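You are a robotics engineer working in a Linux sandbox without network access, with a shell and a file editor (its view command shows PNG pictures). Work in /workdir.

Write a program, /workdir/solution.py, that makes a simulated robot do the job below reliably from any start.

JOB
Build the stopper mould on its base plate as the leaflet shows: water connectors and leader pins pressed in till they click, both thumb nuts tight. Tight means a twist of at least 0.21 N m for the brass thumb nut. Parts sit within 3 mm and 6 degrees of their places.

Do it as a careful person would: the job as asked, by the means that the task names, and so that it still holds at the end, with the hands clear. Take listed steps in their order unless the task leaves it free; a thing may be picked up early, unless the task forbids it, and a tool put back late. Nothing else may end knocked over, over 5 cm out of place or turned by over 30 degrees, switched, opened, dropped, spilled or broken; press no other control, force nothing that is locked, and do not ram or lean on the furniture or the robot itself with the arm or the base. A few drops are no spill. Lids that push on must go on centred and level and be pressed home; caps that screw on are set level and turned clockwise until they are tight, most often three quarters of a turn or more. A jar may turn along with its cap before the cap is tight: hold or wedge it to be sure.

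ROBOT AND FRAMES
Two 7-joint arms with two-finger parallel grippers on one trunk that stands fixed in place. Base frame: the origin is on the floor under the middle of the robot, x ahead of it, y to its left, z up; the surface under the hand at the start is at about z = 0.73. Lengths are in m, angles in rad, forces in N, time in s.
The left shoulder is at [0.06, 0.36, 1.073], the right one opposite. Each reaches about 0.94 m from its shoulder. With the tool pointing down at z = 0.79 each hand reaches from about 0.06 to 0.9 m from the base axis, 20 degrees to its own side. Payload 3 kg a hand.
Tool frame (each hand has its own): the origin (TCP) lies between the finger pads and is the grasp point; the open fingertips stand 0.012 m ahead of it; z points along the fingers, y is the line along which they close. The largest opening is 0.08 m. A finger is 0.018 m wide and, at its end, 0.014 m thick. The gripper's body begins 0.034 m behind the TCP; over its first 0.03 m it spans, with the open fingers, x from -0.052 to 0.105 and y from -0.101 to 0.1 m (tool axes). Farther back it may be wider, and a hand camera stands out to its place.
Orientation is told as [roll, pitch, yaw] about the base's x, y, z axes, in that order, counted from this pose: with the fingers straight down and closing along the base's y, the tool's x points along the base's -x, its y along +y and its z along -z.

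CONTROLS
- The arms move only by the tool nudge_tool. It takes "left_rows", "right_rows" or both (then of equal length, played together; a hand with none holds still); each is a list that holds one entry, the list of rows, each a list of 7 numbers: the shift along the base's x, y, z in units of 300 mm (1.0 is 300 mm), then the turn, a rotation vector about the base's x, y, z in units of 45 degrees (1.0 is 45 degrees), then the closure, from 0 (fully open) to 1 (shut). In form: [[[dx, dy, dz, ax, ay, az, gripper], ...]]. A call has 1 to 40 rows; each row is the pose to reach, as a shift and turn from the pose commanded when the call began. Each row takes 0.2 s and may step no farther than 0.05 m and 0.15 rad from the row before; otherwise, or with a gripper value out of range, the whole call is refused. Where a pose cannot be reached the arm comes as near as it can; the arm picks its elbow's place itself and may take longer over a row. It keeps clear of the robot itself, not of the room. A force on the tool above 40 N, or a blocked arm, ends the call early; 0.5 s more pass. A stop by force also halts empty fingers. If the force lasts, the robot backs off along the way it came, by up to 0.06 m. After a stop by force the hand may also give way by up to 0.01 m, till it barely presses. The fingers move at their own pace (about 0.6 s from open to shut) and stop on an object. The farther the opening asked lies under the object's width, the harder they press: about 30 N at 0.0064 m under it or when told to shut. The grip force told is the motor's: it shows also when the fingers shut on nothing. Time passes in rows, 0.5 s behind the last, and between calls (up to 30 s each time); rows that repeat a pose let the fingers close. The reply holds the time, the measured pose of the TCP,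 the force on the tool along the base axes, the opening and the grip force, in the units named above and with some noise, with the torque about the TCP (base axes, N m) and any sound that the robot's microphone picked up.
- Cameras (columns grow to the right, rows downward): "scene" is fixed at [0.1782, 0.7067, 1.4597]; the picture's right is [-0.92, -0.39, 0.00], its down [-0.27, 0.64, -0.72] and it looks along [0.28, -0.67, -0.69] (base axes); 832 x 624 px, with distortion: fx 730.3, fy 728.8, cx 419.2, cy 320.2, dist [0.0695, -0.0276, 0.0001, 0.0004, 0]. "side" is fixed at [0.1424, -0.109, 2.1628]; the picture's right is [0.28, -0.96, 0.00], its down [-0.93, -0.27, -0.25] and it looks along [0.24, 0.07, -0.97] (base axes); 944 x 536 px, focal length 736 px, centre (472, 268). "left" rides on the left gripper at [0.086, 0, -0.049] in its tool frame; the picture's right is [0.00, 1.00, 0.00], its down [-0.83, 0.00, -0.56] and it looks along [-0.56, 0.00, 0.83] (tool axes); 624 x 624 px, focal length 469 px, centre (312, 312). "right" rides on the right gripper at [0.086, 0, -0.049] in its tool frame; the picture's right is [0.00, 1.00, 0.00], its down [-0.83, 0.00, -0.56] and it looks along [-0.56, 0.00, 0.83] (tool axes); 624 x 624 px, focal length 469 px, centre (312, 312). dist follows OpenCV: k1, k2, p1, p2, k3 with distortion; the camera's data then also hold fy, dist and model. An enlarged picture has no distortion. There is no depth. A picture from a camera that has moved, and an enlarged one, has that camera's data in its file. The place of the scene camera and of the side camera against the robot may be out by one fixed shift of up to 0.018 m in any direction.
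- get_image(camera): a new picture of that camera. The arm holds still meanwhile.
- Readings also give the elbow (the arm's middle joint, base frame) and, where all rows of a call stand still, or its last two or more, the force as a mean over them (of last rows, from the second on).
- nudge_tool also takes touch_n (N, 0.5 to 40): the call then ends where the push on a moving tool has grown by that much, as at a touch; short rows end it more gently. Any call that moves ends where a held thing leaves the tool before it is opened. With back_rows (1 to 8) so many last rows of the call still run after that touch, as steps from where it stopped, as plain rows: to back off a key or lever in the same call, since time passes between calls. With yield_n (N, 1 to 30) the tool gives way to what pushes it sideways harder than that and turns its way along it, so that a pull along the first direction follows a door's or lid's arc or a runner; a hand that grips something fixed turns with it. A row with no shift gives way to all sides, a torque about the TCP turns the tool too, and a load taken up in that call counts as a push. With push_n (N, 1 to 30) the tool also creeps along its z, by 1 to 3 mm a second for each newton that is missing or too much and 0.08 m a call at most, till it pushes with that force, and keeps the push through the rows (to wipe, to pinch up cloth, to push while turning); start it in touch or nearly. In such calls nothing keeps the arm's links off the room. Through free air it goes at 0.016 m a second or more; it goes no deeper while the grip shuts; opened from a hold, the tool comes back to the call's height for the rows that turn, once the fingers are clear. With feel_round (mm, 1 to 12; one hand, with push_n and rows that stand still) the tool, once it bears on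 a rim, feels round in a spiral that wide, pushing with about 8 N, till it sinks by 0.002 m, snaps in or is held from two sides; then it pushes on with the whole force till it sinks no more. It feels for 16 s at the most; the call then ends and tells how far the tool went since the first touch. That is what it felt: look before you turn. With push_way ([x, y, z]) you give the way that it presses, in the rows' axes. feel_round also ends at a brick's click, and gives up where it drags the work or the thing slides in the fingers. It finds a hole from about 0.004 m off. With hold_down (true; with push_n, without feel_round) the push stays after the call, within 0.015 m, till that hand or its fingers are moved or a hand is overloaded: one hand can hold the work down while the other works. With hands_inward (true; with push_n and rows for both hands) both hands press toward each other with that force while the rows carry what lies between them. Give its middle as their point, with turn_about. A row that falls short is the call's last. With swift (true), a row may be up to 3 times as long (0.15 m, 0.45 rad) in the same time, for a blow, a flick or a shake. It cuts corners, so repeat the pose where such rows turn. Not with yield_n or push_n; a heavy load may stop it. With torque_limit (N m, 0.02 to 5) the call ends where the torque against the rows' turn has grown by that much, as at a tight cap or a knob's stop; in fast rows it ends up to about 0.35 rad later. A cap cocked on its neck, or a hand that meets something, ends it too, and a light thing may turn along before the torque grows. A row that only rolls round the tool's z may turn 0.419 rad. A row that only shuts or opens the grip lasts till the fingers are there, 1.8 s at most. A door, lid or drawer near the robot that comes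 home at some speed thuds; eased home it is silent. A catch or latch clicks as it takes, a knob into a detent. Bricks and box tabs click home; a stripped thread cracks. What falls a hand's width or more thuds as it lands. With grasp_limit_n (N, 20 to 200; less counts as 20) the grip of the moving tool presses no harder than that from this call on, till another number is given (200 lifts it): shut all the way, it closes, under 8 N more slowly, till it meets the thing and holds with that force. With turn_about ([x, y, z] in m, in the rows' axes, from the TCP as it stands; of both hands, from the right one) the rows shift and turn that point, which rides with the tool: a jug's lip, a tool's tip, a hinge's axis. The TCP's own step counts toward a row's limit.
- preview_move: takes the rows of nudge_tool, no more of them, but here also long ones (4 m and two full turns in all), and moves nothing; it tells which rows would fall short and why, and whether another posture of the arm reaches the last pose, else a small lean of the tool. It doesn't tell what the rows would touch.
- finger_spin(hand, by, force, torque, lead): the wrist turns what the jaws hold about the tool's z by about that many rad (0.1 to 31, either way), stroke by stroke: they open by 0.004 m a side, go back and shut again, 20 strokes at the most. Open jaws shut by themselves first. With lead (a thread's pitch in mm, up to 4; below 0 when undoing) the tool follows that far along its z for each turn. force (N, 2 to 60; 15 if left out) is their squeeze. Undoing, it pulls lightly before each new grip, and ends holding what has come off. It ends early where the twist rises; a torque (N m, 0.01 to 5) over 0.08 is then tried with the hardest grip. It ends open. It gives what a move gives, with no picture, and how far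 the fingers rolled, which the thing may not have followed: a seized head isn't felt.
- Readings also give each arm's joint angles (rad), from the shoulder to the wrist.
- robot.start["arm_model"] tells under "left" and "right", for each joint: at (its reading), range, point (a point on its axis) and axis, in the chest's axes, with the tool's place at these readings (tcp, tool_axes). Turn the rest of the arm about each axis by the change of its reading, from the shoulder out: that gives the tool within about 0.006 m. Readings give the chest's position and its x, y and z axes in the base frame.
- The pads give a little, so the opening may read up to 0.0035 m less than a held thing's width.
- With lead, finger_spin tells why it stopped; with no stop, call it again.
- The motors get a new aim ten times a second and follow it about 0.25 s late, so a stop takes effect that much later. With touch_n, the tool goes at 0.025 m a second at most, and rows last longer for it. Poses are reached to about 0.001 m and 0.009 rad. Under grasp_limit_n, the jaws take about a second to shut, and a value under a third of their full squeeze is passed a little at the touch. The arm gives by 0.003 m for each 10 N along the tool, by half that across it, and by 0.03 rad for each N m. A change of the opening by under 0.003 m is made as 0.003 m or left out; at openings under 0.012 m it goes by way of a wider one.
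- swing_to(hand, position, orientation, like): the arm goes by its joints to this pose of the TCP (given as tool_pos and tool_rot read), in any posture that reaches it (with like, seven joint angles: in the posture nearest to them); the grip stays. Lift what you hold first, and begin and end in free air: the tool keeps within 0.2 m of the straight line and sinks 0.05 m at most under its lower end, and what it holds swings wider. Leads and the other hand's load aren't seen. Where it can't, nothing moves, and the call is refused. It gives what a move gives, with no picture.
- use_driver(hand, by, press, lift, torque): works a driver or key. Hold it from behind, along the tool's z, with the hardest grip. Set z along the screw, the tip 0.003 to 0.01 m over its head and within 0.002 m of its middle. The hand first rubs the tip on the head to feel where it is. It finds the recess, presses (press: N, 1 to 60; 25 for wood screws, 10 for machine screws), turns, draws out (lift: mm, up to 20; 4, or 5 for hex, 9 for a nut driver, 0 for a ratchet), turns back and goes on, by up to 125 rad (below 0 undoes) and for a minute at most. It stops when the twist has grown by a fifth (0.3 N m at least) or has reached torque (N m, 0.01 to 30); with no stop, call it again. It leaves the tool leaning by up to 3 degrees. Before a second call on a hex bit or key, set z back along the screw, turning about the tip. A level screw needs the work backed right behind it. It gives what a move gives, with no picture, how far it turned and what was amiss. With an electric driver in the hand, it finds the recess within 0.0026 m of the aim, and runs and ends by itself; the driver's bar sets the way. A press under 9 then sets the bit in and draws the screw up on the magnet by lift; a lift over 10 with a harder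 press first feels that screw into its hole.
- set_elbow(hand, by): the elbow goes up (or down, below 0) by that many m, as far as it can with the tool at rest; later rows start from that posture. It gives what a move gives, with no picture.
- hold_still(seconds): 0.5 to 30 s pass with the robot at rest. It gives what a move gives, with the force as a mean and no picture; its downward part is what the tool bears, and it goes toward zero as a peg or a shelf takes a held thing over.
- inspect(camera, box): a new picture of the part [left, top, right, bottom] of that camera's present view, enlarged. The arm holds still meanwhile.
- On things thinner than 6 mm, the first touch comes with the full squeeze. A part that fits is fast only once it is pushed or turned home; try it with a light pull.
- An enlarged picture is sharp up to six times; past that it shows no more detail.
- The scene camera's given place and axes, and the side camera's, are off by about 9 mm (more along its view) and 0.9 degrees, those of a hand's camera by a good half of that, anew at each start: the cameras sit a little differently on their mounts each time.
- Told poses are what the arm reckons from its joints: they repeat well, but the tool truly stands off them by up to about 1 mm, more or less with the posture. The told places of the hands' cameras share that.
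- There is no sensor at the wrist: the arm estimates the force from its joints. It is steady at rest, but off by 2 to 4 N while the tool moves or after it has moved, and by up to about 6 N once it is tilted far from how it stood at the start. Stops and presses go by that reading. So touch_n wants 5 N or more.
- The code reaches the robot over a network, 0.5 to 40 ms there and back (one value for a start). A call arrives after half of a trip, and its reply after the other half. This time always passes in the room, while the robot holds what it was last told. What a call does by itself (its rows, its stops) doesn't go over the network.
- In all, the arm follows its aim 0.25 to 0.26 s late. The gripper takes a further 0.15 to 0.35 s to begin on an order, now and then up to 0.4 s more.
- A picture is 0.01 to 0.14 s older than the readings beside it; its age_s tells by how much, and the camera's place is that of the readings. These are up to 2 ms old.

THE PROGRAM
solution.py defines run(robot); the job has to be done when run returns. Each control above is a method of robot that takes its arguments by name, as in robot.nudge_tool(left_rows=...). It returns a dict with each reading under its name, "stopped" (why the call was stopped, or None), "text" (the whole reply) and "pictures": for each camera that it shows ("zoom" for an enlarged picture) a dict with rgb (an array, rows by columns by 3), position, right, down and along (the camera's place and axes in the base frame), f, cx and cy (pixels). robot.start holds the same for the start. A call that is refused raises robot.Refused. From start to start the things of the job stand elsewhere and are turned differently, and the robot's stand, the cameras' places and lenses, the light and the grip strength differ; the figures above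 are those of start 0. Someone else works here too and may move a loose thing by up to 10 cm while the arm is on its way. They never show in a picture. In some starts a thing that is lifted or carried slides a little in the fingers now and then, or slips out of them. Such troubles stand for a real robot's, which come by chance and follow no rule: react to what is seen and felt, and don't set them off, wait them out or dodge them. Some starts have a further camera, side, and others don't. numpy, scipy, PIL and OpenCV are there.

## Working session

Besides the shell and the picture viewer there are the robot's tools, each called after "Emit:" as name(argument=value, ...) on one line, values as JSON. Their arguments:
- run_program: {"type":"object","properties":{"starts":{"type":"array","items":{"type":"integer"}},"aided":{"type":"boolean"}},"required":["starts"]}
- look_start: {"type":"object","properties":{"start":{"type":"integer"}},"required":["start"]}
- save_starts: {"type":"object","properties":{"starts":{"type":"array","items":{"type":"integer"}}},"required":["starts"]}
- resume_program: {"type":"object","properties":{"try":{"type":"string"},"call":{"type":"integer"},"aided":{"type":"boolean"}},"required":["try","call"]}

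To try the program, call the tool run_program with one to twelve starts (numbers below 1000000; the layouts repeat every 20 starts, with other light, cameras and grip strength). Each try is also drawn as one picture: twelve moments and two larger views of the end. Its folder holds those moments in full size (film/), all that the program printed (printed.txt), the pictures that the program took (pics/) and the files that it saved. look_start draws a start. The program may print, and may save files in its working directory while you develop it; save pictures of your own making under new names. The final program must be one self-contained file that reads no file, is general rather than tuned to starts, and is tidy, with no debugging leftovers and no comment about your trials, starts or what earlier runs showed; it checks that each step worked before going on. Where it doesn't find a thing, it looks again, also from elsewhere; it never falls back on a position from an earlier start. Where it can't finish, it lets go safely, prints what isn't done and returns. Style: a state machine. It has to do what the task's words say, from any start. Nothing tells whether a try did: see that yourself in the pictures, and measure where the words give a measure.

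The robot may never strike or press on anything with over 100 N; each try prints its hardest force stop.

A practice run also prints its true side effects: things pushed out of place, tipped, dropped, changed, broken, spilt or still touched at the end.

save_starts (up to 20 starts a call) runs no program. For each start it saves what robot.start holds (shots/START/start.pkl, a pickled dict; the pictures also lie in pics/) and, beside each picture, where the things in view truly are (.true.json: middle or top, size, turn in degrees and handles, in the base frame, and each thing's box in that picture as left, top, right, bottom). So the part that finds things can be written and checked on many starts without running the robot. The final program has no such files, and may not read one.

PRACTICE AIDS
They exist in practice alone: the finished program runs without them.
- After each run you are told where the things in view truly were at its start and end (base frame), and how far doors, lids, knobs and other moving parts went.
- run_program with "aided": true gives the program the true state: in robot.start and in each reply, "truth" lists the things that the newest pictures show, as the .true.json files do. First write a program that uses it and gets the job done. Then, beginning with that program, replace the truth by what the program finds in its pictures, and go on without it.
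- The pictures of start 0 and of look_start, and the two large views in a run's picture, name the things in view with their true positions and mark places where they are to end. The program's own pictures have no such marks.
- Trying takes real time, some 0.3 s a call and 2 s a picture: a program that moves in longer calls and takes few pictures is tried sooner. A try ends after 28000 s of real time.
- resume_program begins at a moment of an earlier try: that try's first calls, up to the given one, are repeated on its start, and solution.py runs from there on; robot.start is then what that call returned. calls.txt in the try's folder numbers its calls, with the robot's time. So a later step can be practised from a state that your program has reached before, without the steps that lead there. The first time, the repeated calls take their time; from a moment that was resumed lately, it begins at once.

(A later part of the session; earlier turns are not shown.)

```bash
cd /workdir && cat src/f_plan.py
```

```text
# ---------------------------------------------------------------- planning

LEANS = np.array([0, 15, -15, 30, -30, 45]) * DEG
FINGER_ROOM = 4 * MM
CRUISE = 0.2
SHOVE_GAP = 5 * MM
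ARM_BASE = Turned([(0, 105), (500, 105)])
PLATFORM_EDGE = Block((50, 1000, 75))


@dataclass(eq=False)
class Hold:
    """A way to hold a part: the tool's pose in the part's frame, the width between the pads,
    and the slack that each open finger leaves."""

    tool: np.ndarray
    width: float
    cost: float = 0.0
    slack: float = FINGER_ROOM

    @property
    def opening(self):
        return min(self.width + 2 * self.slack, WIDEST)


@dataclass(eq=False)
class Stance:
    """A hand at a part: its hold, where the part then is, and the arm's posture."""

    hand: Hand
    hold: Hold
    frame: np.ndarray
    posture: np.ndarray
    cost: float

    @property
    def tool(self):
        return self.frame @ self.hold.tool


@dataclass(eq=False)
class Station:
    """A pose of a hand from which the bench was first seen, and that view."""

    hand: Hand
    tool: np.ndarray
    view: View


def holds(thing, for_handover=False):
    """The ways to take a resting thing from above, cheapest first. Those for a handover leave its top free;
    others may take a lying thing askew or by its ends."""
    shape, frame, grip = thing.kind.shape, thing.straightened().frame, thing.kind.grip * MM
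    surface = shape.surface()
    heights = carry(frame, surface)[:, 2]
    if thing.lies:
        centre = carry(frame, Z * (shape.height - grip - FINGERTIP if for_handover else shape.height / 2))
        depth = min(FINGERTIP, centre[2] - heights.min() - 1.5 * MM)
        yaw, leans = heading(frame, 2), LEANS
        ways = [(0, x, -x / 6) for x in (0, -4, -8, -12, -17)] if for_handover else [
            (turn + skew, x, abs(x) / 5 + abs(skew) / 10 + (turn % 180 != 0))
            for turn in (0, 90, 180, 270) for skew in range(-30, 31, 10)
            for x in ((0, 3, -3, 6, -6) if turn % 180 else (0, 6, -6, 12, -12, 19, -19, 29, -29, 38, -38))]
    else:
        centre, depth = np.r_[thing.middle[:2], heights.max() - grip / 2], grip / 2
        yaw, leans = heading(frame), LEANS[:-1]
        ways = [(0, 0, 0)] if isinstance(shape, Turned) else [
            (turn, x, abs(x) / 12) for turn, half in zip((0, 90), shape.half) for x in (0, 12, -12, 25, -25, 40, -40)
            if abs(x) * MM < 0.65 * half]
    found = []
    for (turn, x, cost), lean in itertools.product(ways, leans):
        rise = 9 * MM * abs(np.sin(lean)) - depth * (1 - np.cos(lean))
        tool = (inverse(frame) @ shift(*centre) @ spin(Z, yaw + turn * DEG)
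                @ tool_down((x * MM, 0, rise), 0, lean) @ shift(z=depth - FINGERTIP))
        between = carry(inverse(tool), surface)
        between = between[between[:, 2] < FINGERTIP]
        inner, outer = (between[np.abs(between[:, 0]) < reach * MM, 1] for reach in (7, 11))
        if len(inner) and np.ptp(outer) - np.ptp(inner) < 3 * MM and np.ptp(outer) < WIDEST - 2 * FINGER_ROOM:
            tool = tool @ shift(y=(outer.max() + outer.min()) / 2)
            cost += np.arccos(min(-(thing.frame @ tool)[2, 2], 1)) / (12 * DEG)
            found += [Hold(tool, np.ptp(outer), cost), Hold(tool, np.ptp(outer), cost + 3, FINGER_ROOM / 2)]
    return sorted(found, key=lambda hold: hold.cost)


def twins(kind, frame):
    """The poses in which a resting part would look the same."""
    thing = Thing(kind, frame)
    if thing.lies:
        return [frame, thing.turned(rotation(Z * np.pi)).frame] if kind.shape.reversible else [frame]
    count = 2 if isinstance(kind.shape, Block) else 18
    return [frame @ spin(Z, 2 * np.pi * i / count) for i in range(count)]


def room(tool, opening, cloud):
    """How far the hand's body and its fingers keep from a cloud of points."""
    boxes = hand_boxes(opening).astype(np.float32)
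    local = carry(inverse(tool), cloud).astype(np.float32)
    local = local[np.all((local > [-0.08, -0.12, -0.3]) & (local < [0.13, 0.12, 0.03]), axis=1)]
    beyond = np.maximum(np.abs(local[:, None] - boxes.mean(axis=1)) - np.ptp(boxes, axis=1) / 2, 0)
    distances = np.sqrt(np.einsum("pbk,pbk->pb", beyond, beyond).min(axis=0, initial=1))
    return distances[:len(BODY_BOXES)].min(), distances[len(BODY_BOXES):].min()


def meeting_turn(kind, giving, taking):
    """The turn about a part's axis that gives a second hand's hold most room beside the first, or None."""
    giver = np.vstack([Block((high - low) / MM).surface() + (low + high) / 2 - Z * abs(high - low) / 2
                       for low, high in np.sort(hand_boxes(giving.width), axis=1)])
    giver = carry(giving.tool, giver)
    turns = [spin(Z, angle * DEG) for angle in range(0, 360, 180 if isinstance(kind.shape, Block) else 90)]
    rooms = np.array([room(turn @ taking.tool, taking.opening, giver) for turn in turns])
    merits = np.where((rooms > [6 * MM, MM]).all(axis=1), rooms[:, 0], 0)
    return turns[merits.argmax()] if merits.any() else None


class Site:
    """What is known of the bench: the assembly, the loose things and the clutter."""

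    def __init__(self, base):
        self.base = base
        self.level = base[2, 3] - BASE_PLATE.shape.height
        self.slab = Thing(BASE_PLATE, base @ Assembly.SLAB[1])
        self.built, self.things, self.leads, self.phantoms = [], [], [], []
        self.clutter = np.zeros((0, 3))
        self.setbacks, self.stations = [], []
        self.area = None

    @property
    def assembly(self):
        return Assembly([(step.kind.shape, step.place) for step in self.built])

    def mould(self, step=None):
        """The assembly as (shape, pose): as it stands, or as it will when a step comes up."""
        steps = self.built if step is None else STEPS[:STEPS.index(step)]
        members = Assembly([(each.kind.shape, each.place) for each in steps]).members
        return [(shape, self.base @ frame) for shape, frame in members]

    def solids(self, *without, step=None):
        """Everything whose shape is known, as (shape, pose)."""
        return self.mould(step) + [(thing.kind.shape, thing.frame) for thing in self.things if thing not in without]

    def step_for(self, kind):
        return next(step for step in STEPS[len(self.built):] if step.kind is kind)

    @property
    def known(self):
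        """Everything whose place is known, as things."""
        posts = [Thing(Kind("post", shape), self.base @ frame) for shape, frame in Assembly.POSTS]
        return [self.slab, *posts, *(Thing(step.kind, self.base @ step.place) for step in self.built), *self.things]

    def lacks(self, kind):
        """How many things of a kind are not accounted for."""
        return kind.count - sum(each.kind is kind for each in (*self.built, *self.things))

    @property
    def missing(self):
        return [kind for kind in PARTS if self.lacks(kind)]

    def wants(self, thing):
        """Whether a thing is one of the missing ones, and not a known one seen as something else."""
        return self.lacks(thing.kind) > 0 and not any(
            other.encloses(thing.middle, 2 * MM) or other.kind is thing.kind and thing.encloses(other.middle, 2 * MM)
            for other in self.known + [phantom for phantom in self.phantoms if phantom.kind is thing.kind])

    def admit(self, thing):
        if self.wants(thing):
            self.things.append(thing)
            self.clutter = self.clutter[~thing.encloses(self.clutter, 16 * MM)]

    def doubt(self, thing):
        """Makes a thing a lead, the first to be followed up."""
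        self.things.remove(thing)
        self.leads.append(Thing(thing.kind, thing.frame, 1.0))

    def update(self, views, upset, earlier=()):
        """Takes in wide views. What they no longer bear out, and where missing things may be, become leads.
        Given earlier views from the same places, missing things are looked for where something has changed."""
        for thing in [thing for thing in self.things if thing.kind in PARTS]:
            others = solids_near(self.solids(thing), thing.middle)
            corners = carry(thing.frame, thing.kind.shape.corners(0))
            clear = nearest_views([view for view in views if view.shows(corners, others).mean() > 0.7], thing.middle)
            if clear and graded(thing.kind, thing.frame, clear, others).score < PLAUSIBLE:
                self.doubt(thing)
        if not self.missing:
            return
        fresh = [view.since(before) for view, before in zip(views, earlier)] or views
        overview = Overview([view.apart_from(self.solids()) for view in fresh] if upset else fresh, self.level, self.area)
        dev_masks(overview.views)  # DEV
        kinds = [kind for kind in (*PARTS, PIN_RACK, LONG_RACK) if self.lacks(kind)]
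        blocks = [lead for kind in kinds if isinstance(kind.shape, Block)
                  for lead in overview.leads(kind, self.known, upset and kind in PARTS)]
        for lead in sorted(blocks, key=by_score, reverse=True):
            if lead.score > (SURE if not upset or lead.kind not in PARTS else 1):
                self.admit(lead)
        for rack, pocket in itertools.product([thing for thing in self.things if thing.kind is PIN_RACK], PIN_POCKETS):
            pin = settle(Thing(EJECTOR_PIN, rack.frame @ pocket), views, 2 * MM, [(rack.kind.shape, rack.frame)])
            if pin.score > PLAUSIBLE:
                self.admit(pin)
            elif pin.score > FAINT:
                self.leads.append(Thing(EJECTOR_PIN, pin.frame, SURE))
        self.leads += blocks + [lead for kind in kinds if isinstance(kind.shape, Turned) and self.lacks(kind)
                                for lead in overview.leads(kind, self.known, upset)]

    def next_leads(self):
        """Takes the likeliest lead off the list, with the others at that spot."""
        self.leads = sorted((lead for lead in self.leads if self.wants(lead)), key=by_score, reverse=True)
        same = [lead for lead in self.leads if lead.kind is self.leads[0].kind
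                and np.linalg.norm((lead.middle - self.leads[0].middle)[:2]) < 0.02]
        self.leads = [lead for lead in self.leads if lead not in same]
        return same[:3]

    def base_in(self, view, step, frame):
        """The base plate's pose as one view has it; the step's part at its pose is in the way."""
        ways = freedoms([(X, MM), (Y, MM), (Z, 0.5 * MM)], [(Z, 0.003)])
        return fit(self.assembly, self.base, [view], ways, 2 * MM, [(step.kind.shape, frame)],
                   carry(self.base, step.place[:3, 3]))

    def seating(self, step, view):
        """The step's part as a view shows it on its guides, and its height above its place."""
        shape = step.kind.shape
        base = self.base_in(view, step, self.base @ step.place)
        others = [(member, base @ frame) for member, frame in self.assembly.members]
        seat = base @ step.place

        def merit(frame):
            return support(shape, frame, [view], 0.5 * MM, others)[0] - 0.05 * (frame[2, 3] - seat[2, 3] > 2 * MM)

        ways = freedoms([(X, 0.3 * MM), (Y, 0.3 * MM), (Z, MM)], [(X, 0.02), (Y, 0.02), (Z, 0.01)])
        found = max((fit(shape, seat @ shift(z=rise * MM), [view], ways, 2 * MM, others)
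                     for rise in range(0, int(step.mouth - step.z) + 3, 3)), key=merit)
        dev_view("check", view, [(shape, found)], f"score {merit(found):.2f} shift {(found[:3, 3] - seat[:3, 3]) * 1e3} tilt {gap(found, seat)[1] / DEG:.1f} base {(seat - self.base @ step.place)[:3, 3] * 1e3}", others)  # DEV
        return Thing(step.kind, self.base @ inverse(base) @ found, merit(found)), found[2, 3] - seat[2, 3]

    def add_clutter(self, points):
        """Takes in points seen on other things, with the columns under them."""
        cell = 8 * MM
        columns = [points[points[:, 2] > self.level + drop] - Z * drop for drop in np.arange(0, 0.1, cell)]
        self.clutter = np.unique(np.rint(np.vstack([self.clutter, *columns]) / cell), axis=0) * cell

    @contextlib.contextmanager
    def risking(self, hand, tool):
        """Notes a hand's pose as a setback, unless what is done there goes well."""
        self.setbacks.append((hand, tool))
        yield
        self.setbacks.pop()

    def penalty(self, hand, tool):
        """What speaks against a hand's pose, after troubles at that spot."""
        gaps = [gap(tool, failed) for each, failed in self.setbacks if each is hand]
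        return sum(1.5 + 3 * (angle < 0.25) for distance, angle in gaps if distance < 0.03)

    def cloud(self, *without, step=None):
        solids = self.solids(*without, step=step)
        return np.vstack([self.clutter] + [carry(frame, shape.surface()) for shape, frame in solids])

    def cruise(self, start, end, hang=0.0):
        """The height at which the tool passes over everything between two poses."""
        cloud = self.cloud()
        a, way = start[:2, 3], end[:2, 3] - start[:2, 3]
        along = np.clip((cloud[:, :2] - a) @ way / (way @ way + 1e-9), 0, 1)
        near = np.linalg.norm(cloud[:, :2] - a - along[:, None] * way, axis=1) < 0.16
        return max(cloud[near, 2].max(initial=0) + 0.05 + hang, self.level + CRUISE)

    def free_spots(self, thing, avoid=None):
        """Roomy places among the parts for a thing, the best first, and if asked well away from another."""
        spots = np.array(list(itertools.product(*map(np.arange, self.area.min(axis=0), self.area.max(axis=0), (0.015, 0.015)))))
        inside = np.array([cv2.pointPolygonTest(self.area, spot, True) for spot in spots])
        space = np.minimum(cKDTree(self.cloud(thing)[:, :2]).query(spots)[0], inside + 0.01) - thing.kind.shape.half.max()
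        if avoid is not None:
            space = np.minimum(space, np.linalg.norm(spots - avoid.middle[:2], axis=1) - 0.15)
        merit = np.minimum(space, 0.05) - 0.06 * np.linalg.norm(spots - thing.middle[:2], axis=1)
        chosen = []
        for i in np.argsort(-merit):
            if space[i] > 0 and len(chosen) < 6 and all(np.linalg.norm(spots[i] - s) > 0.05 for s in chosen):
                chosen.append(spots[i])
        return chosen


class Planner:
    """Chooses hands, holds and postures that keep clear of everything on the site."""

    def __init__(self, site, hands):
        self.site, self.hands = site, hands
        self.body = np.vstack([carry(shift(*hand.arm.points[0, :2], 0.7), ARM_BASE.surface()[::15]) for hand in hands]
                              + [carry(shift(0.1, 0, 0.7), PLATFORM_EDGE.surface()[::9])])

    def stances(self, kind, hold, frame, cloud, rises=(0.0,), alike=True):
        """For each hand the best stance at a part, if need be some way above its pose."""
        cloud = np.vstack([cloud, self.body])
        cloud = cloud[np.linalg.norm(cloud[:, :2] - frame[:2, 3], axis=1) < 0.24]
        best = {}
        for twin in twins(kind, frame) if alike else [frame]:
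            for rise in rises:
                tool = shift(z=rise) @ twin @ hold.tool
                body, fingers = room(tool, hold.opening, cloud)
                if np.all(np.minimum((body, fingers), lowest_corners(tool, hold.opening) - self.site.level) > (3 * MM, 0.5 * MM)):
                    break
            else:
                continue
            cost = rise / (10 * MM) + 2 * max(1 - body / (15 * MM), 0) + 3 * max(1 - fingers / (5 * MM), 0)
            for hand in self.hands:
                if hand in best and best[hand].cost <= cost:
                    continue
                posture = hand.arm.solve(tool)
                if (posture is None or hand.arm.room(posture, cloud) < 0.015
                        or hand.arm.follow(raised(tool, self.site.level + CRUISE + 0.04), posture) is None):
                    continue
                total = cost + 2 * hand.arm.strain(posture) + self.site.penalty(hand, tool)
                if hand not in best or total < best[hand].cost:
                    best[hand] = Stance(hand, hold, shift(z=rise) @ twin, posture, total)
        return best

    def placings(self, step, hold, cloud):
        """The stances that bring a part to its place, or so far onto its guides that it slides down them."""
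        rises = np.arange(0, step.mouth - step.z - 6 if step.finish == "lay" else 0, 2) * MM
        return self.stances(step.kind, hold, self.site.base @ step.place, cloud, rises if len(rises) else (0.0,))

    def direct(self, thing, step, cloud):
        """The stances for taking an upright part and placing it with the same hand."""
        best, lowest = None, np.inf
        for hold in holds(thing):
            if hold.cost + 1.5 > lowest:
                break
            takings = self.stances(thing.kind, hold, thing.frame, cloud)
            placings = self.placings(step, hold, cloud) if takings else {}
            for hand in takings.keys() & placings.keys():
                cost = hold.cost + takings[hand].cost + placings[hand].cost
                if cost < lowest:
                    best, lowest = (takings[hand], placings[hand]), cost
        return best, lowest

    def via_handover(self, thing, step, cloud):
        """The stances for taking a part with one hand and placing it with the other."""
        best, lowest, placings = None, np.inf, {}
        upright = [hold for hold in holds(Thing(thing.kind, pose())) if hold.tool[2, 2] < -0.999]
        for hold in holds(thing, True):
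            if hold.cost + 1.5 > lowest:
                break
            for taking in self.stances(thing.kind, hold, thing.frame, cloud).values():
                other = next((other for other in upright if meeting_turn(thing.kind, hold, other) is not None), None)
                if other is not None and other not in placings:
                    placings[other] = self.placings(step, other, cloud)
                for placing in placings.get(other, {}).values():
                    cost = 1 + hold.cost + other.cost + taking.cost + placing.cost
                    if placing.hand is not taking.hand and cost < lowest:
                        best, lowest = (taking, placing), cost
        return best, lowest

    def meeting(self, giver, giving, taker, taking):
        """The pose of a part at which two hands hold it with ease; their tools are given in its frame."""
        apart = unit(giving[:3, 2] - taking[:3, 2])
        options = []
        for roll in np.arange(12) * np.pi / 6:
            frame = (shift(0.45, 0, self.site.level + 0.28) @ spin(Y, roll)
                     @ pose(align(apart, -giver.sign * Y)) @ shift(*-giving[:3, 3]))
            tools = frame @ giving, frame @ taking
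            postures = [hand.arm.solve(tool) if tool[2, 2] < 0.1 else None for hand, tool in zip((giver, taker), tools)]
            if all(posture is not None for posture in postures):
                options.append((giver.arm.strain(postures[0]) + taker.arm.strain(postures[1]), frame))
        if not options:
            raise Trouble("the hands cannot meet")
        return min(options, key=lambda option: option[0])[1]

    def plan(self, thing, without=None):
        """The stances for taking and for placing a thing when its turn comes, or None, and their cost."""
        step = self.site.step_for(thing.kind)
        cloud = self.site.cloud(without or thing, step=step)
        return self.direct(thing, step, cloud) if thing.stands else self.via_handover(thing, step, cloud)

    def resting(self, thing, hold, hand, avoid=None):
        """The stance that sets a held thing down on a free spot where it is easy to take again."""
        cloud, best, lowest = self.site.cloud(thing), None, np.inf
        straight = thing.straightened().frame
        foot = np.r_[thing.middle[:2], carry(straight, thing.kind.shape.corners(0))[:, 2].min()]
        for spot in self.site.free_spots(thing, avoid):
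            for yaw in np.arange(8 if thing.lies else 4 if thing.has_heading else 1) * np.pi / 4:
                frame = shift(*spot, self.site.level) @ spin(Z, yaw) @ shift(*-foot) @ straight
                stance = self.stances(thing.kind, hold, frame, cloud).get(hand)
                if stance is not None and stance.cost < lowest:
                    cost = stance.cost + self.plan(Thing(thing.kind, frame), thing)[1]
                    if cost < lowest:
                        best, lowest = stance, cost
            if best is not None:
                break
        return best

    def takings(self, thing, cloud):
        """A few of the best stances for taking a thing anyhow."""
        found = []
        for hold in holds(thing):
            if len(found) >= 3 and hold.cost + 1 > found[2].cost + found[2].hold.cost:
                break
            found += self.stances(thing.kind, hold, thing.frame, cloud).values()
            found.sort(key=lambda stance: stance.cost + stance.hold.cost)
        return found[:3]

    def aside(self, thing, avoid=None):
        """The stances for moving a thing to a better spot, or None."""
        for taking in self.takings(thing, self.site.cloud(thing)):
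            placing = self.resting(thing, taking.hold, taking.hand, avoid)
            if placing is not None:
                return taking, placing
        return None

    def shoving(self, thing):
        """The stance of shut fingers behind a thing, and the way to push it to where it can be taken; or None."""
        site, shape = self.site, thing.kind.shape
        cloud, surface = site.cloud(thing), carry(thing.frame, shape.surface())
        others = [other for other in site.known if other is not thing]
        clutter = cKDTree(site.clutter)
        yaw = heading(thing.frame, 2 if isinstance(shape, Turned) else 0)
        ways = [spin(Z, yaw + (turn + skew) * DEG)[:3, 0] for skew in (0, 5, -5, 12, -12)
                for turn in ((0, 180) if isinstance(shape, Turned) else (0, 180, 90, 270))]
        for distance in np.arange(0.02, 0.17, 0.02):
            ways = [way for way in ways if clutter.query(surface + way * distance)[0].min() > 4 * MM
                    and cv2.pointPolygonTest(site.area, (thing.middle + way * distance)[:2], True) > -0.03
                    and not any(other.encloses(surface + way * distance, -1.5 * MM).any() for other in others)]
            for way in ways:
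                stance = self.behind(thing, way, distance, cloud)
                if stance and self.takings(Thing(thing.kind, shift(*way * (distance - 0.01)) @ thing.frame), cloud):
                    return stance, way * (distance + SHOVE_GAP)
        return None

    def behind(self, thing, way, distance, cloud):
        """The best stance from which shut fingers have a clear run to push a thing along, or None."""
        surface = carry(thing.frame, thing.kind.shape.surface())
        rear = surface[surface @ way < (surface @ way).min() + 5 * MM].mean(axis=0)
        rear = np.r_[(rear - way * ((rear - surface) @ way).max())[:2], self.site.level + FINGERTIP + 2 * MM]
        swept = np.vstack([cloud - way * moved for moved in np.linspace(0, distance + SHOVE_GAP, 6)])
        found = []
        for quarter, aside in itertools.product(range(4), (0, 4, -4, 8, -8)):
            place = rear - way * (SHOVE_GAP + (9, 14)[quarter % 2] * MM) + np.cross(Z, way) * aside * MM
            tool = tool_down(place, np.arctan2(way[1], way[0]) + quarter * np.pi / 2)
            hold = Hold(inverse(thing.frame) @ tool, 0.0, abs(aside) / 4, 0.0)
            found += self.stances(thing.kind, hold, thing.frame, swept, alike=False).values()
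        return min(found, key=lambda stance: stance.cost + stance.hold.cost, default=None)

    def foresight(self):
        """A part that the growing mould would shut in, with the stances for moving it away; or None."""
        site = self.site
        parts = [thing for thing in site.things if thing.kind in PARTS]
        for thing in parts:
            step = site.step_for(thing.kind)
            if (step is not STEPS[len(site.built)] and site.slab.encloses(thing.middle, 0.12)
                    and not self.takings(thing, site.cloud(*parts, step=step)) and (stances := self.aside(thing))):
                return thing, stances
        return None

    def clearing(self, things):
        """What to move first so that one of these things can be put in: itself, or a part in its way.

        Returns that thing and its stances, or None."""
        for thing in things:
            stances = self.aside(thing)
            if stances is not None:
                return thing, stances
        pairs = [(np.linalg.norm(carry(other.frame, other.kind.shape.surface()) - thing.middle, axis=1).min(), thing, other)
                 for thing in things for other in self.site.things
                 if other is not thing and other.kind in PARTS and other.kind is not EJECTOR_PIN]
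        for distance, thing, other in sorted(pairs, key=lambda pair: pair[0]):
            stances = self.aside(other, thing) if distance < 0.12 else None
            if stances is not None:
                return other, stances
        return None
```

```bash
cd /workdir && cat src/g_build.py
```

```text
# ---------------------------------------------------------------- the job

LOOKOUTS = ((0.36, 0.08), (0.36, -0.15), (0.36, 0.3), (0.55, 0.08), (0.55, -0.15), (0.25, 0.08))
CALIBRATION_VIEWS = (((-0.03, 0.06), 0, (25, 15)), ((0.03, -0.06), 0, (-10, 5, 20)), ((0, 0.02), 70, (10, 0)),
                     ((0, -0.03), -90, (-5, 5)), ((0, 0.03), -90, (30, 20)), ((0.02, 0), -165, (15, 5)))
SURVEY_STATIONS = ((0.06, 0.12, 10), (0.06, 0.38, 10), (-0.14, 0.38, 20), (-0.14, 0.12, 20))
LOOK_GAP = 0.07
HOVER_GAP = 0.014
ASIDE_AIMS = np.array([(0, 0), (1.3, 0), (-1.3, 0), (0, 1.3), (0, -1.3), (2.6, 0), (-2.6, 0)])
FREE_RUN_ENDS = {"lay": 0.0, "press": 7.5 * MM, "screw": 11.5 * MM}
PRESS_STEP = 2.5 * MM
PRESS_FORCE = 30
SEATED = 2.8 * MM
NUT_GRIP = 6.5 * MM
PITCH = 1.5 * MM
TWIST = 0.3
ATTEMPTS = 8


class Builder:
    """The state machine. Each state is a method that returns the next one."""

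    def __init__(self, robot):
        self.robot = robot
        self.hands = [Hand(robot, side) for side in ("left", "right")]
        self.site = self.planner = None
        self.thing = self.taking = self.placing = None
        self.carrier = self.held = self.rest = None
        self.moving_aside = self.over_place = self.tight = False
        self.last_seen = self.left_to_go = None
        self.attempts = self.misses = self.surveys = 0
        self.further_looks = [self.survey]

    def run(self, state):
        while state is not None:
            try:
                checkpoint(self, state)  # DEV
                state = state()
            except (Trouble, self.robot.Refused) as trouble:
                print(f"{state.__name__}: {trouble}")
                state = self.recover

    @property
    def step(self):
        return STEPS[len(self.site.built)]

    # ------------------------------------------------------------ getting about

    def other(self, hand):
        return self.hands[hand is self.hands[0]]

    def park(self, hand):
        if gap(hand.aim, hand.home)[0] > 0.01:
            if self.site is not None:
                self.rise(hand, self.site.cruise(hand.aim, hand.home))
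            hand.swing(hand.home)

    def rise(self, hand, height):
        if hand.aim[2, 3] < height - 0.01:
            hand.move(raised(hand.aim, height))

    def travel(self, hand, goal, posture=None, hang=0.0):
        """Goes up, across and comes to rest above a goal."""
        self.park(self.other(hand))
        height = self.site.cruise(hand.aim, goal, hang)
        self.rise(hand, height)
        hand.swing(raised(goal, height), posture)

    def glance(self, hand, tools, *zoom):
        """A picture from the first of some poses that the arm reaches with ease, or None."""
        for tool in tools:
            posture = hand.arm.solve(tool)
            if posture is not None and hand.arm.strain(posture) < 2.5:
                try:
                    hand.swing(tool, posture)
                    return hand.look(*zoom)
                except Trouble as trouble:
                    print(trouble)
        return None

    def close_views(self, thing):
        """Enlarged pictures of a thing from two sides, taken from above whatever stands near."""
        hand = self.hand_at(thing.middle)
        views = []
        for yaws in ((50, 25, 0), (-50, -25, 110, -110)):
            tools = [looking_at(thing.middle, distance, yaw * DEG, lean * DEG)
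                     for yaw in yaws for lean in (15, 0) for distance in (0.3, 0.35, 0.4, 0.45)]
            views.append(self.glance(hand, (tool for tool in tools if tool[2, 3] > self.site.cruise(hand.aim, tool) - 0.01),
                                     thing.middle, thing.kind.shape.half.max() + 0.025))
        return [view for view in views if view]

    def hand_at(self, point):
        """The hand on a point's side, raised and with the other one out of its way."""
        hand = self.hands[int(point[1] < min(self.site.base[1, 3], 0.1))]
        self.park(self.other(hand))
        self.rise(hand, self.site.level + CRUISE)
        return hand

    def glance_down(self, hand, x, y, height, lean=20):
        return self.glance(hand, [camera_at(np.array([x, y, height]), 0, (lean + more) * DEG)
                                  for more in (0, -10, 10, -20)])

    # ------------------------------------------------------------ states: finding things

    def locate_base(self):
        """Finds the base plate and, from it, how each camera sits on its hand."""
        base = None
        for x, y in LOOKOUTS:
            hand = self.hands[y < 0]
            self.park(self.other(hand))
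            view = self.glance_down(hand, x, y, 1.2 - 0.03 * self.attempts)
            base = view and find_ports(view, 0.746)
            if base is not None:
                break
        else:
            raise Trouble("the base plate is not to be seen")
        middle = carry(base, Y * Assembly.SLAB[1][1, 3])
        views = {}
        for hand in self.hands:
            self.park(self.other(hand))
            found = [self.glance(hand, [looking_at(middle + [x, y * hand.sign, 0], 0.31 + 0.02 * self.attempts,
                                                   yaw * hand.sign * DEG, lean * DEG) for lean in leans])
                     for (x, y), yaw, leans in CALIBRATION_VIEWS]
            views[hand] = [view for view in found if view]
        result = calibrate(views, base)
        if result is None:
            raise Trouble("too few pictures show the base plate clearly")
        self.site = Site(result[0])
        self.last_seen = self.site.slab.middle
        self.planner = Planner(self.site, self.hands)
        for hand, mount in result[1].items():
            hand.mount = mount
        return self.survey

    def survey(self):
        """Looks over the whole bench, and maps the parts and whatever else stands there."""
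        site = self.site
        x, y = site.base[:2, 3] + 0.06 * min(self.surveys, 1) * np.array([np.cos(self.surveys), np.sin(2 * self.surveys)])
        pairs = []
        for hand in sorted(self.hands, key=lambda each: gap(each.aim, each.home)[0] < 0.01):
            self.park(self.other(hand))
            self.rise(hand, site.level + CRUISE)
            for dx, dy, lean in SURVEY_STATIONS:
                pair = [self.glance_down(hand, x + dx + step, y + (dy + step) * hand.sign, site.level + 0.36, lean)
                        for step in (0, 0.04)]
                pairs.append([view for view in pair if view])
                if self.surveys == 0 and pair[1]:
                    site.stations.append(Station(hand, hand.aim, pair[1]))
        site.update(sum(pairs, []), upset=self.surveys > 0)
        if self.surveys == 0:
            for pair in pairs:
                if len(pair) == 2:
                    site.add_clutter(relief(*pair, site.level, site.solids()))
        self.surveys += 1
        return self.examine

    def revisit(self, stations):
        """Takes pictures of the first survey again, to see what has changed."""
        seen = []
        for station in sorted(stations, key=lambda each: (gap(each.hand.aim, each.hand.home)[0] < 0.01, each.hand.side)):
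            self.park(self.other(station.hand))
            self.rise(station.hand, self.site.level + CRUISE)
            view = self.glance(station.hand, [station.tool])
            seen += [(view, station.view)] if view else []
        if seen:
            views, earlier = zip(*seen)
            self.site.update(views, True, earlier)
        return self.examine

    def search(self):
        """Looks again around the place where something was moved or went amiss."""
        self.further_looks = [self.search_wide, self.survey]
        spot = np.r_[self.last_seen[:2], self.site.level]
        return self.revisit(sorted(self.site.stations, key=lambda each: np.linalg.norm(
            each.view.project(spot) - each.view.centre + [0, 60]))[:3])

    def search_wide(self):
        return self.revisit(self.site.stations)

    def examine(self):
        """Follows up the leads with close pictures, till all parts are found or only poor leads are left."""
        site, doubtful = self.site, []
        while leads := site.next_leads():
            if sum(thing.kind is leads[0].kind for thing in doubtful) < 3 + self.attempts:
                others = solids_near(site.solids(), leads[0].middle)
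                views = [view.apart_from(others) for view in self.close_views(leads[0])]
                thing = locate(leads, views, others)
                dev_view("exam", views[0], [(thing.kind.shape, thing.frame)], f"{thing.kind.name} lead {leads[0].score:.2f} score {thing.score:.2f} at {thing.middle * 1e3} rise {thing.frame[2, 2]:.2f} moved {(thing.middle - leads[0].middle) * 1e3}") if views else None  # DEV
                if thing.score > CLEAR:
                    site.admit(thing)
                else:
                    doubtful.append(thing)
        for thing in sorted(doubtful, key=by_score, reverse=True):
            if thing.score > max(SURE - 0.04 * self.attempts, PLAUSIBLE):
                site.admit(thing)
        if site.area is None:
            site.area = cv2.convexHull(np.vstack([thing.footprint() for thing in site.known]))[:, 0]
        dev_survey(self, None)  # DEV
        return self.further_looks.pop(0) if site.missing and self.further_looks else self.choose

    # ------------------------------------------------------------ states: getting hold of a part

    def choose(self):
        """Chooses the part for the next step and how to handle it."""
        if len(self.site.built) == len(STEPS):
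            return self.finish
        things = [thing for thing in self.site.things if thing.kind is self.step.kind]
        if not things:
            raise Trouble(f"no {self.step.kind.name} is to be seen")
        (stances, _), self.thing = min(((self.planner.plan(thing), thing) for thing in things),
                                       key=lambda option: option[0][1])
        early = self.planner.foresight() if self.attempts < ATTEMPTS / 2 else None
        self.moving_aside = early is not None or stances is None
        if self.moving_aside:
            self.thing, stances = early or self.planner.clearing(things) or (self.thing, None)
        self.last_seen = self.thing.middle
        if stances is None:
            return self.shove
        self.taking, self.placing = stances
        return self.take

    def shove(self):
        """Pushes a part that the fingers cannot get round along the bench."""
        thing = self.thing
        stance, way = self.planner.shoving(thing) or (None, None)
        if stance is None:
            self.site.doubt(thing)
            raise Trouble(f"there is no way to take the {thing.kind.name}")
        hand, above = stance.hand, shift(z=LOOK_GAP) @ stance.tool
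        with self.site.risking(hand, stance.tool):
            self.travel(hand, above, stance.posture)
            hand.opening = 0.0
            hand.move(above)
            self.site.doubt(thing)
            hand.move(stance.tool, stride=5 * MM, touch_n=8)
            hand.move(shift(*way) @ stance.tool, stride=5 * MM, touch_n=15)
        hand.move(shift(*LOOK_GAP * Z - SHOVE_GAP * unit(way)) @ hand.aim, stride=0.01)
        self.last_seen = thing.middle + way
        self.attempts += 1
        return self.search

    def sight(self, hand):
        """Looks at the chosen part from close by, and returns how its pose is to be corrected."""
        thing = self.thing
        view = hand.look(thing.middle, 0.035) if thing.lies else hand.look()
        others = solids_near(self.site.solids(thing), thing.middle)
        seen = settle_around(thing, [view], others)
        dev_view("take", view, [(thing.kind.shape, seen.frame)], f"score {seen.score:.2f} edges {support(thing.kind.shape, seen.frame, [view], 0.6 * MM, others, True)[0]:.2f} moved {(seen.middle - thing.middle) * 1e3} turn {gap(seen.frame, thing.frame)[1] / DEG:.1f}")  # DEV
        needed = PLAUSIBLE if gap(seen.frame, thing.frame)[0] < 2.5 * MM else SURE
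        if support(thing.kind.shape, seen.frame, [view], 0.6 * MM, others, even=True)[0] < needed:
            self.site.doubt(thing)
            raise Trouble(f"the {thing.kind.name} is not where it was")
        return seen.frame @ inverse(thing.frame)

    def take(self):
        """Looks at the part from close by, grips it and lifts it."""
        thing, stance = self.thing, self.taking
        hand = stance.hand
        above = shift(z=LOOK_GAP) @ stance.tool
        with self.site.risking(hand, stance.tool):
            self.travel(hand, above, stance.posture)
            hand.opening = stance.hold.opening + 0.02 * (stance.hold.opening < WIDEST - 0.02)
            hand.move(above)
        change = self.sight(hand)
        thing.frame, tool = change @ thing.frame, change @ stance.tool
        if np.greater(gap(tool, stance.tool), (5 * MM, 8 * DEG)).any():
            return self.choose
        hand.opening = stance.hold.opening
        with self.site.risking(hand, tool):
            hand.move(shift(z=LOOK_GAP - 0.01) @ tool)
            self.site.doubt(thing)
            hand.move(tool, stride=5 * MM, touch_n=8)
            hand.grip(0)
            if hand.width < 2 * MM and thing.score < SURE:
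                self.site.phantoms.append(thing)
            self.check_grip(hand, stance.hold)
        self.carrier, self.held, self.rest = hand, inverse(hand.tool) @ change @ stance.frame, change @ stance.frame
        hand.move(shift(z=0.03) @ hand.aim, stride=8 * MM)
        self.check_grip(hand, stance.hold)
        return self.set_aside if self.moving_aside else self.carry_over if thing.stands else self.hand_over

    def check_grip(self, hand, hold):
        """A part taken askew, to be moved aside, may straighten between the pads."""
        least = 4 * MM if self.moving_aside and self.thing.lies else hold.width - 4.5 * MM
        if not least < hand.width < hold.width + 2 * MM:
            raise Trouble(f"the {hand.side} hand does not hold the {self.thing.kind.name} as it should")

    @property
    def hang(self):
        """How far the held part may reach below the tool."""
        return np.linalg.norm(carry(self.held, self.thing.kind.shape.corners(0)) * [0.3, 0.3, 1], axis=1).max()

    def find_held(self, views, others=()):
        """Finds how the part sits in the fingers, and returns its pose."""
        tool, shape = self.carrier.tool, self.thing.kind.shape
        found = find_in_fingers(shape, tool @ self.held, tool, views, others)
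        if found is None:
            raise Trouble(f"the {self.thing.kind.name} is not to be made out between the fingers")
        self.held = inverse(tool) @ found
        return found

    def release(self, hold):
        """Lets go and draws the fingers up."""
        hand, self.carrier = self.carrier, None
        self.site.leads.clear()
        hand.grip(hand.width + 2 * hold.slack + MM)
        hand.move(shift(z=LOOK_GAP) @ hand.aim, stride=0.01)

    def set_aside(self):
        """Sets the part down on a free spot."""
        hand, thing = self.carrier, Thing(self.thing.kind, self.rest)
        stance = self.placing if self.moving_aside else self.planner.resting(
            thing, Hold(inverse(self.held), hand.width), hand)
        if stance is None:
            raise Trouble(f"there is no room to set the {thing.kind.name} down")
        self.travel(hand, stance.tool, stance.posture, self.hang)
        self.last_seen, self.over_place = stance.frame[:3, 3], False
        hand.move(shift(z=0.04) @ stance.tool)
        hand.glide(stance.tool, stride=2 * MM, touch_n=6)
        self.check_grip(hand, stance.hold)
        self.release(stance.hold)
        self.site.things.append(Thing(thing.kind, stance.frame, SURE))
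        return self.search

    def hand_over(self):
        """Passes a part that did not stand upright to the other hand, which takes it by its top."""
        giver, taker, hold = self.carrier, self.placing.hand, self.placing.hold
        turn = meeting_turn(self.thing.kind, self.taking.hold, hold)
        meeting = self.planner.meeting(giver, inverse(self.held), taker, turn @ hold.tool)
        self.travel(giver, meeting @ inverse(self.held), hang=self.hang)
        self.check_grip(giver, self.taking.hold)
        taker.opening = hold.opening + 4 * MM
        taker.swing(meeting @ turn @ hold.tool @ shift(z=-0.15))
        taker.move(taker.aim @ shift(z=0.1))
        frame = self.find_held([taker.look(), giver.look()]) @ turn
        taker.move(frame @ hold.tool @ shift(z=-0.035))
        taker.move(frame @ hold.tool, stride=4 * MM, touch_n=8)
        taker.grip(0)
        self.check_grip(taker, hold)
        self.carrier, self.held, self.rest = taker, inverse(taker.tool) @ frame, pose()
        giver.grip(self.taking.hold.opening + 4 * MM)
        giver.move(giver.aim @ shift(z=-0.12))
        self.check_grip(taker, hold)
        return self.carry_over

    # ------------------------------------------------------------ states: putting a part in

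    def hover(self, tool):
        """The pose above a placing one at which the part is a little over what guides it."""
        mouth = self.site.base[2, 3] + self.step.mouth * MM
        return shift(z=mouth + HOVER_GAP - (tool @ self.held)[2, 3]) @ tool

    def carry_over(self):
        """Brings the part over its place."""
        hand, stance = self.carrier, self.placing
        hover = self.hover(stance.tool)
        self.travel(hand, hover, stance.posture, self.hang + 0.03)
        self.over_place = True
        if not hand.glide(hover, stride=5 * MM, touch_n=8):
            hand.back_off(Z * 0.02)
        self.check_grip(hand, stance.hold)
        return self.insert

    def insert(self):
        """Lines the part up by sight and lowers it. After a miss it aims a little to one side."""
        site, step, hand, stance = self.site, self.step, self.carrier, self.placing
        view = hand.look()
        tall = [(shape, frame) for shape, frame in site.mould() if shape.height > 0.06]
        found = self.find_held([view], tall)
        if np.greater(gap(inverse(self.held), stance.hold.tool), (4 * MM, 4 * DEG)).any():
            stance = self.planner.placings(step, Hold(inverse(self.held), stance.hold.width), site.cloud()).get(hand)
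            self.placing = stance or self.placing
            return self.carry_over if stance else self.set_aside
        base = site.base if isinstance(step.kind.shape, Block) else site.base_in(view, step, found)
        aside = spin(Z, heading(hand.aim))[:3, :2] @ ASIDE_AIMS[self.misses % len(ASIDE_AIMS)] * MM
        goal = shift(*aside) @ base @ inverse(site.base) @ stance.frame @ inverse(self.held)
        hand.move(self.hover(goal))
        hand.glide(shift(z=FREE_RUN_ENDS[step.finish] - MM) @ goal, stride=3 * MM, touch_n=10)
        self.check_grip(hand, stance.hold)
        self.left_to_go = hand.tool[2, 3] - goal[2, 3]
        print(f"    short {self.left_to_go * 1e3:.1f}")  # DEV
        if self.left_to_go < FREE_RUN_ENDS[step.finish] + 2 * MM:
            return self.press if step.finish == "press" else self.let_go
        self.misses += 1
        hand.move(self.hover(hand.aim), stride=5 * MM)
        if self.misses % len(ASIDE_AIMS) == 0:
            raise Trouble(f"the {step.kind.name} does not go in")
        return self.insert

    def press(self):
        """Presses the part in till it clicks. The arm's give makes the force; its sideways give is made up for."""
        hand = self.carrier
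        start, idle, clicked = hand.tool[:3, 3], hand.force[2], False
        inward = unit((hand.arm.points[0] - start) * [1, 1, 0])
        for _ in range(10):
            stray = (hand.tool[:3, 3] - start) * [1, 1, 0]
            hand.glide(shift(*PRESS_STEP * (0.15 * inward - Z) - stray) @ hand.aim, stride=MM, pause=2)
            clicked = clicked or bool(hand.reply.get("heard"))
            print(f"    press {(hand.tool[:3, 3] - start) * 1e3} F={hand.force}")  # DEV
            if hand.reply["stopped"] or hand.force[2] - idle > (10 if clicked else PRESS_FORCE):
                break
        hand.ease()
        return self.let_go

    def let_go(self):
        self.release(self.placing.hold)
        return self.check

    def screw(self):
        """Runs the nut down its rod and tightens it, with the fingertips just above the leader pins."""
        hand, shape = self.placing.hand, self.step.kind.shape
        top = carry(self.site.base @ self.step.place, Z * shape.height)
        tool = tool_down(top + Z * (FINGERTIP - NUT_GRIP), heading(self.placing.tool @ DOWNWARD))
        if np.linalg.norm(hand.aim[:2, 3] - top[:2]) > 0.01:
            self.travel(hand, tool, self.placing.posture)
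        hand.opening = 2 * shape.half[0] + 3 * FINGER_ROOM
        hand.move(shift(z=0.04) @ tool)
        for _ in range(12):
            hand.move(shift(z=self.left_to_go) @ tool, stride=5 * MM, touch_n=8)
            angle = np.clip(2 * np.pi * self.left_to_go / PITCH + 2, 5, 16)
            self.left_to_go = max(self.left_to_go - PITCH * hand.twirl(angle, TWIST, PITCH) / (2 * np.pi), 0)
            self.tight = "twist" in (hand.reply["stopped"] or "")
            if self.tight:
                break
        else:
            raise Trouble("the thumb nut does not come tight")
        hand.move(shift(z=LOOK_GAP) @ hand.aim)
        return self.check

    def check(self):
        """Sees whether the part sits at its place, if need be from another side too."""
        site, step, hand = self.site, self.step, self.placing.hand
        loose_nut = step.finish == "screw" and not self.tight
        highest = SEATED + loose_nut * FREE_RUN_ENDS["screw"]
        self.over_place = self.tight = False
        found, height = site.seating(step, hand.look())
        for yaw in (40, -40):
            if found.score < SURE or height > highest:
                self.rise(hand, site.level + CRUISE)
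                target = carry(site.base @ step.place, Z * step.kind.shape.half)
                view = self.glance(hand, [looking_at(target, 0.26, yaw * DEG, lean * DEG) for lean in (-10, 5)])
                if view is not None:
                    found, height = max((found, height), site.seating(step, view), key=lambda option: option[0].score)
        self.last_seen = found.middle
        if found.score < PLAUSIBLE:
            raise Trouble(f"the {step.kind.name} is not at its place")
        if step.finish == "screw" and height < SEATED + FREE_RUN_ENDS["screw"] and (loose_nut or height > SEATED):
            self.left_to_go, self.over_place = max(height, 0), True
            self.attempts += not loose_nut
            return self.screw if self.attempts <= ATTEMPTS else self.finish
        if height > SEATED:
            site.things.append(Thing(step.kind, pose(site.base[:3, :3], found.frame[:3, 3]), found.score))
            raise Trouble(f"the {step.kind.name} sits {height / MM:.0f} mm too high")
        site.built.append(step)
        site.setbacks.clear()
        self.attempts = self.misses = 0
        return self.choose

    # ------------------------------------------------------------ states: trouble and the end

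    def recover(self):
        """Frees the hands after a trouble, and goes on from what they then hold."""
        self.attempts += 1
        if self.attempts > ATTEMPTS:
            return self.finish
        if self.site is None:
            return self.locate_base
        if self.carrier is not None:
            self.carrier.grip(0)
            if self.carrier.width < 2 * MM:
                self.last_seen, self.carrier = self.carrier.tool[:3, 3], None
        for hand in self.hands:
            if hand is not self.carrier:
                hand.withdraw()
        if self.carrier is None:
            return self.check if self.over_place else self.search
        if self.moving_aside or self.attempts % 2 == 0:
            return self.set_aside
        return self.carry_over if self.carrier is self.placing.hand else self.hand_over

    def finish(self):
        """Puts down what is still held, takes the hands away and tells how far the job got."""
        try:
            if self.carrier is not None:
                self.set_aside()
            for hand in self.hands:
                self.park(hand)
        except (Trouble, self.robot.Refused) as trouble:
            print(f"finish: {trouble}")
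        undone = STEPS[len(self.site.built) if self.site else 0:]
        print("Not done: " + ", ".join(step.kind.name for step in undone) if undone else "The mould is built.")
        return None


def run(robot):
    builder = Builder(robot)
    builder.run(builder.locate_base)
```

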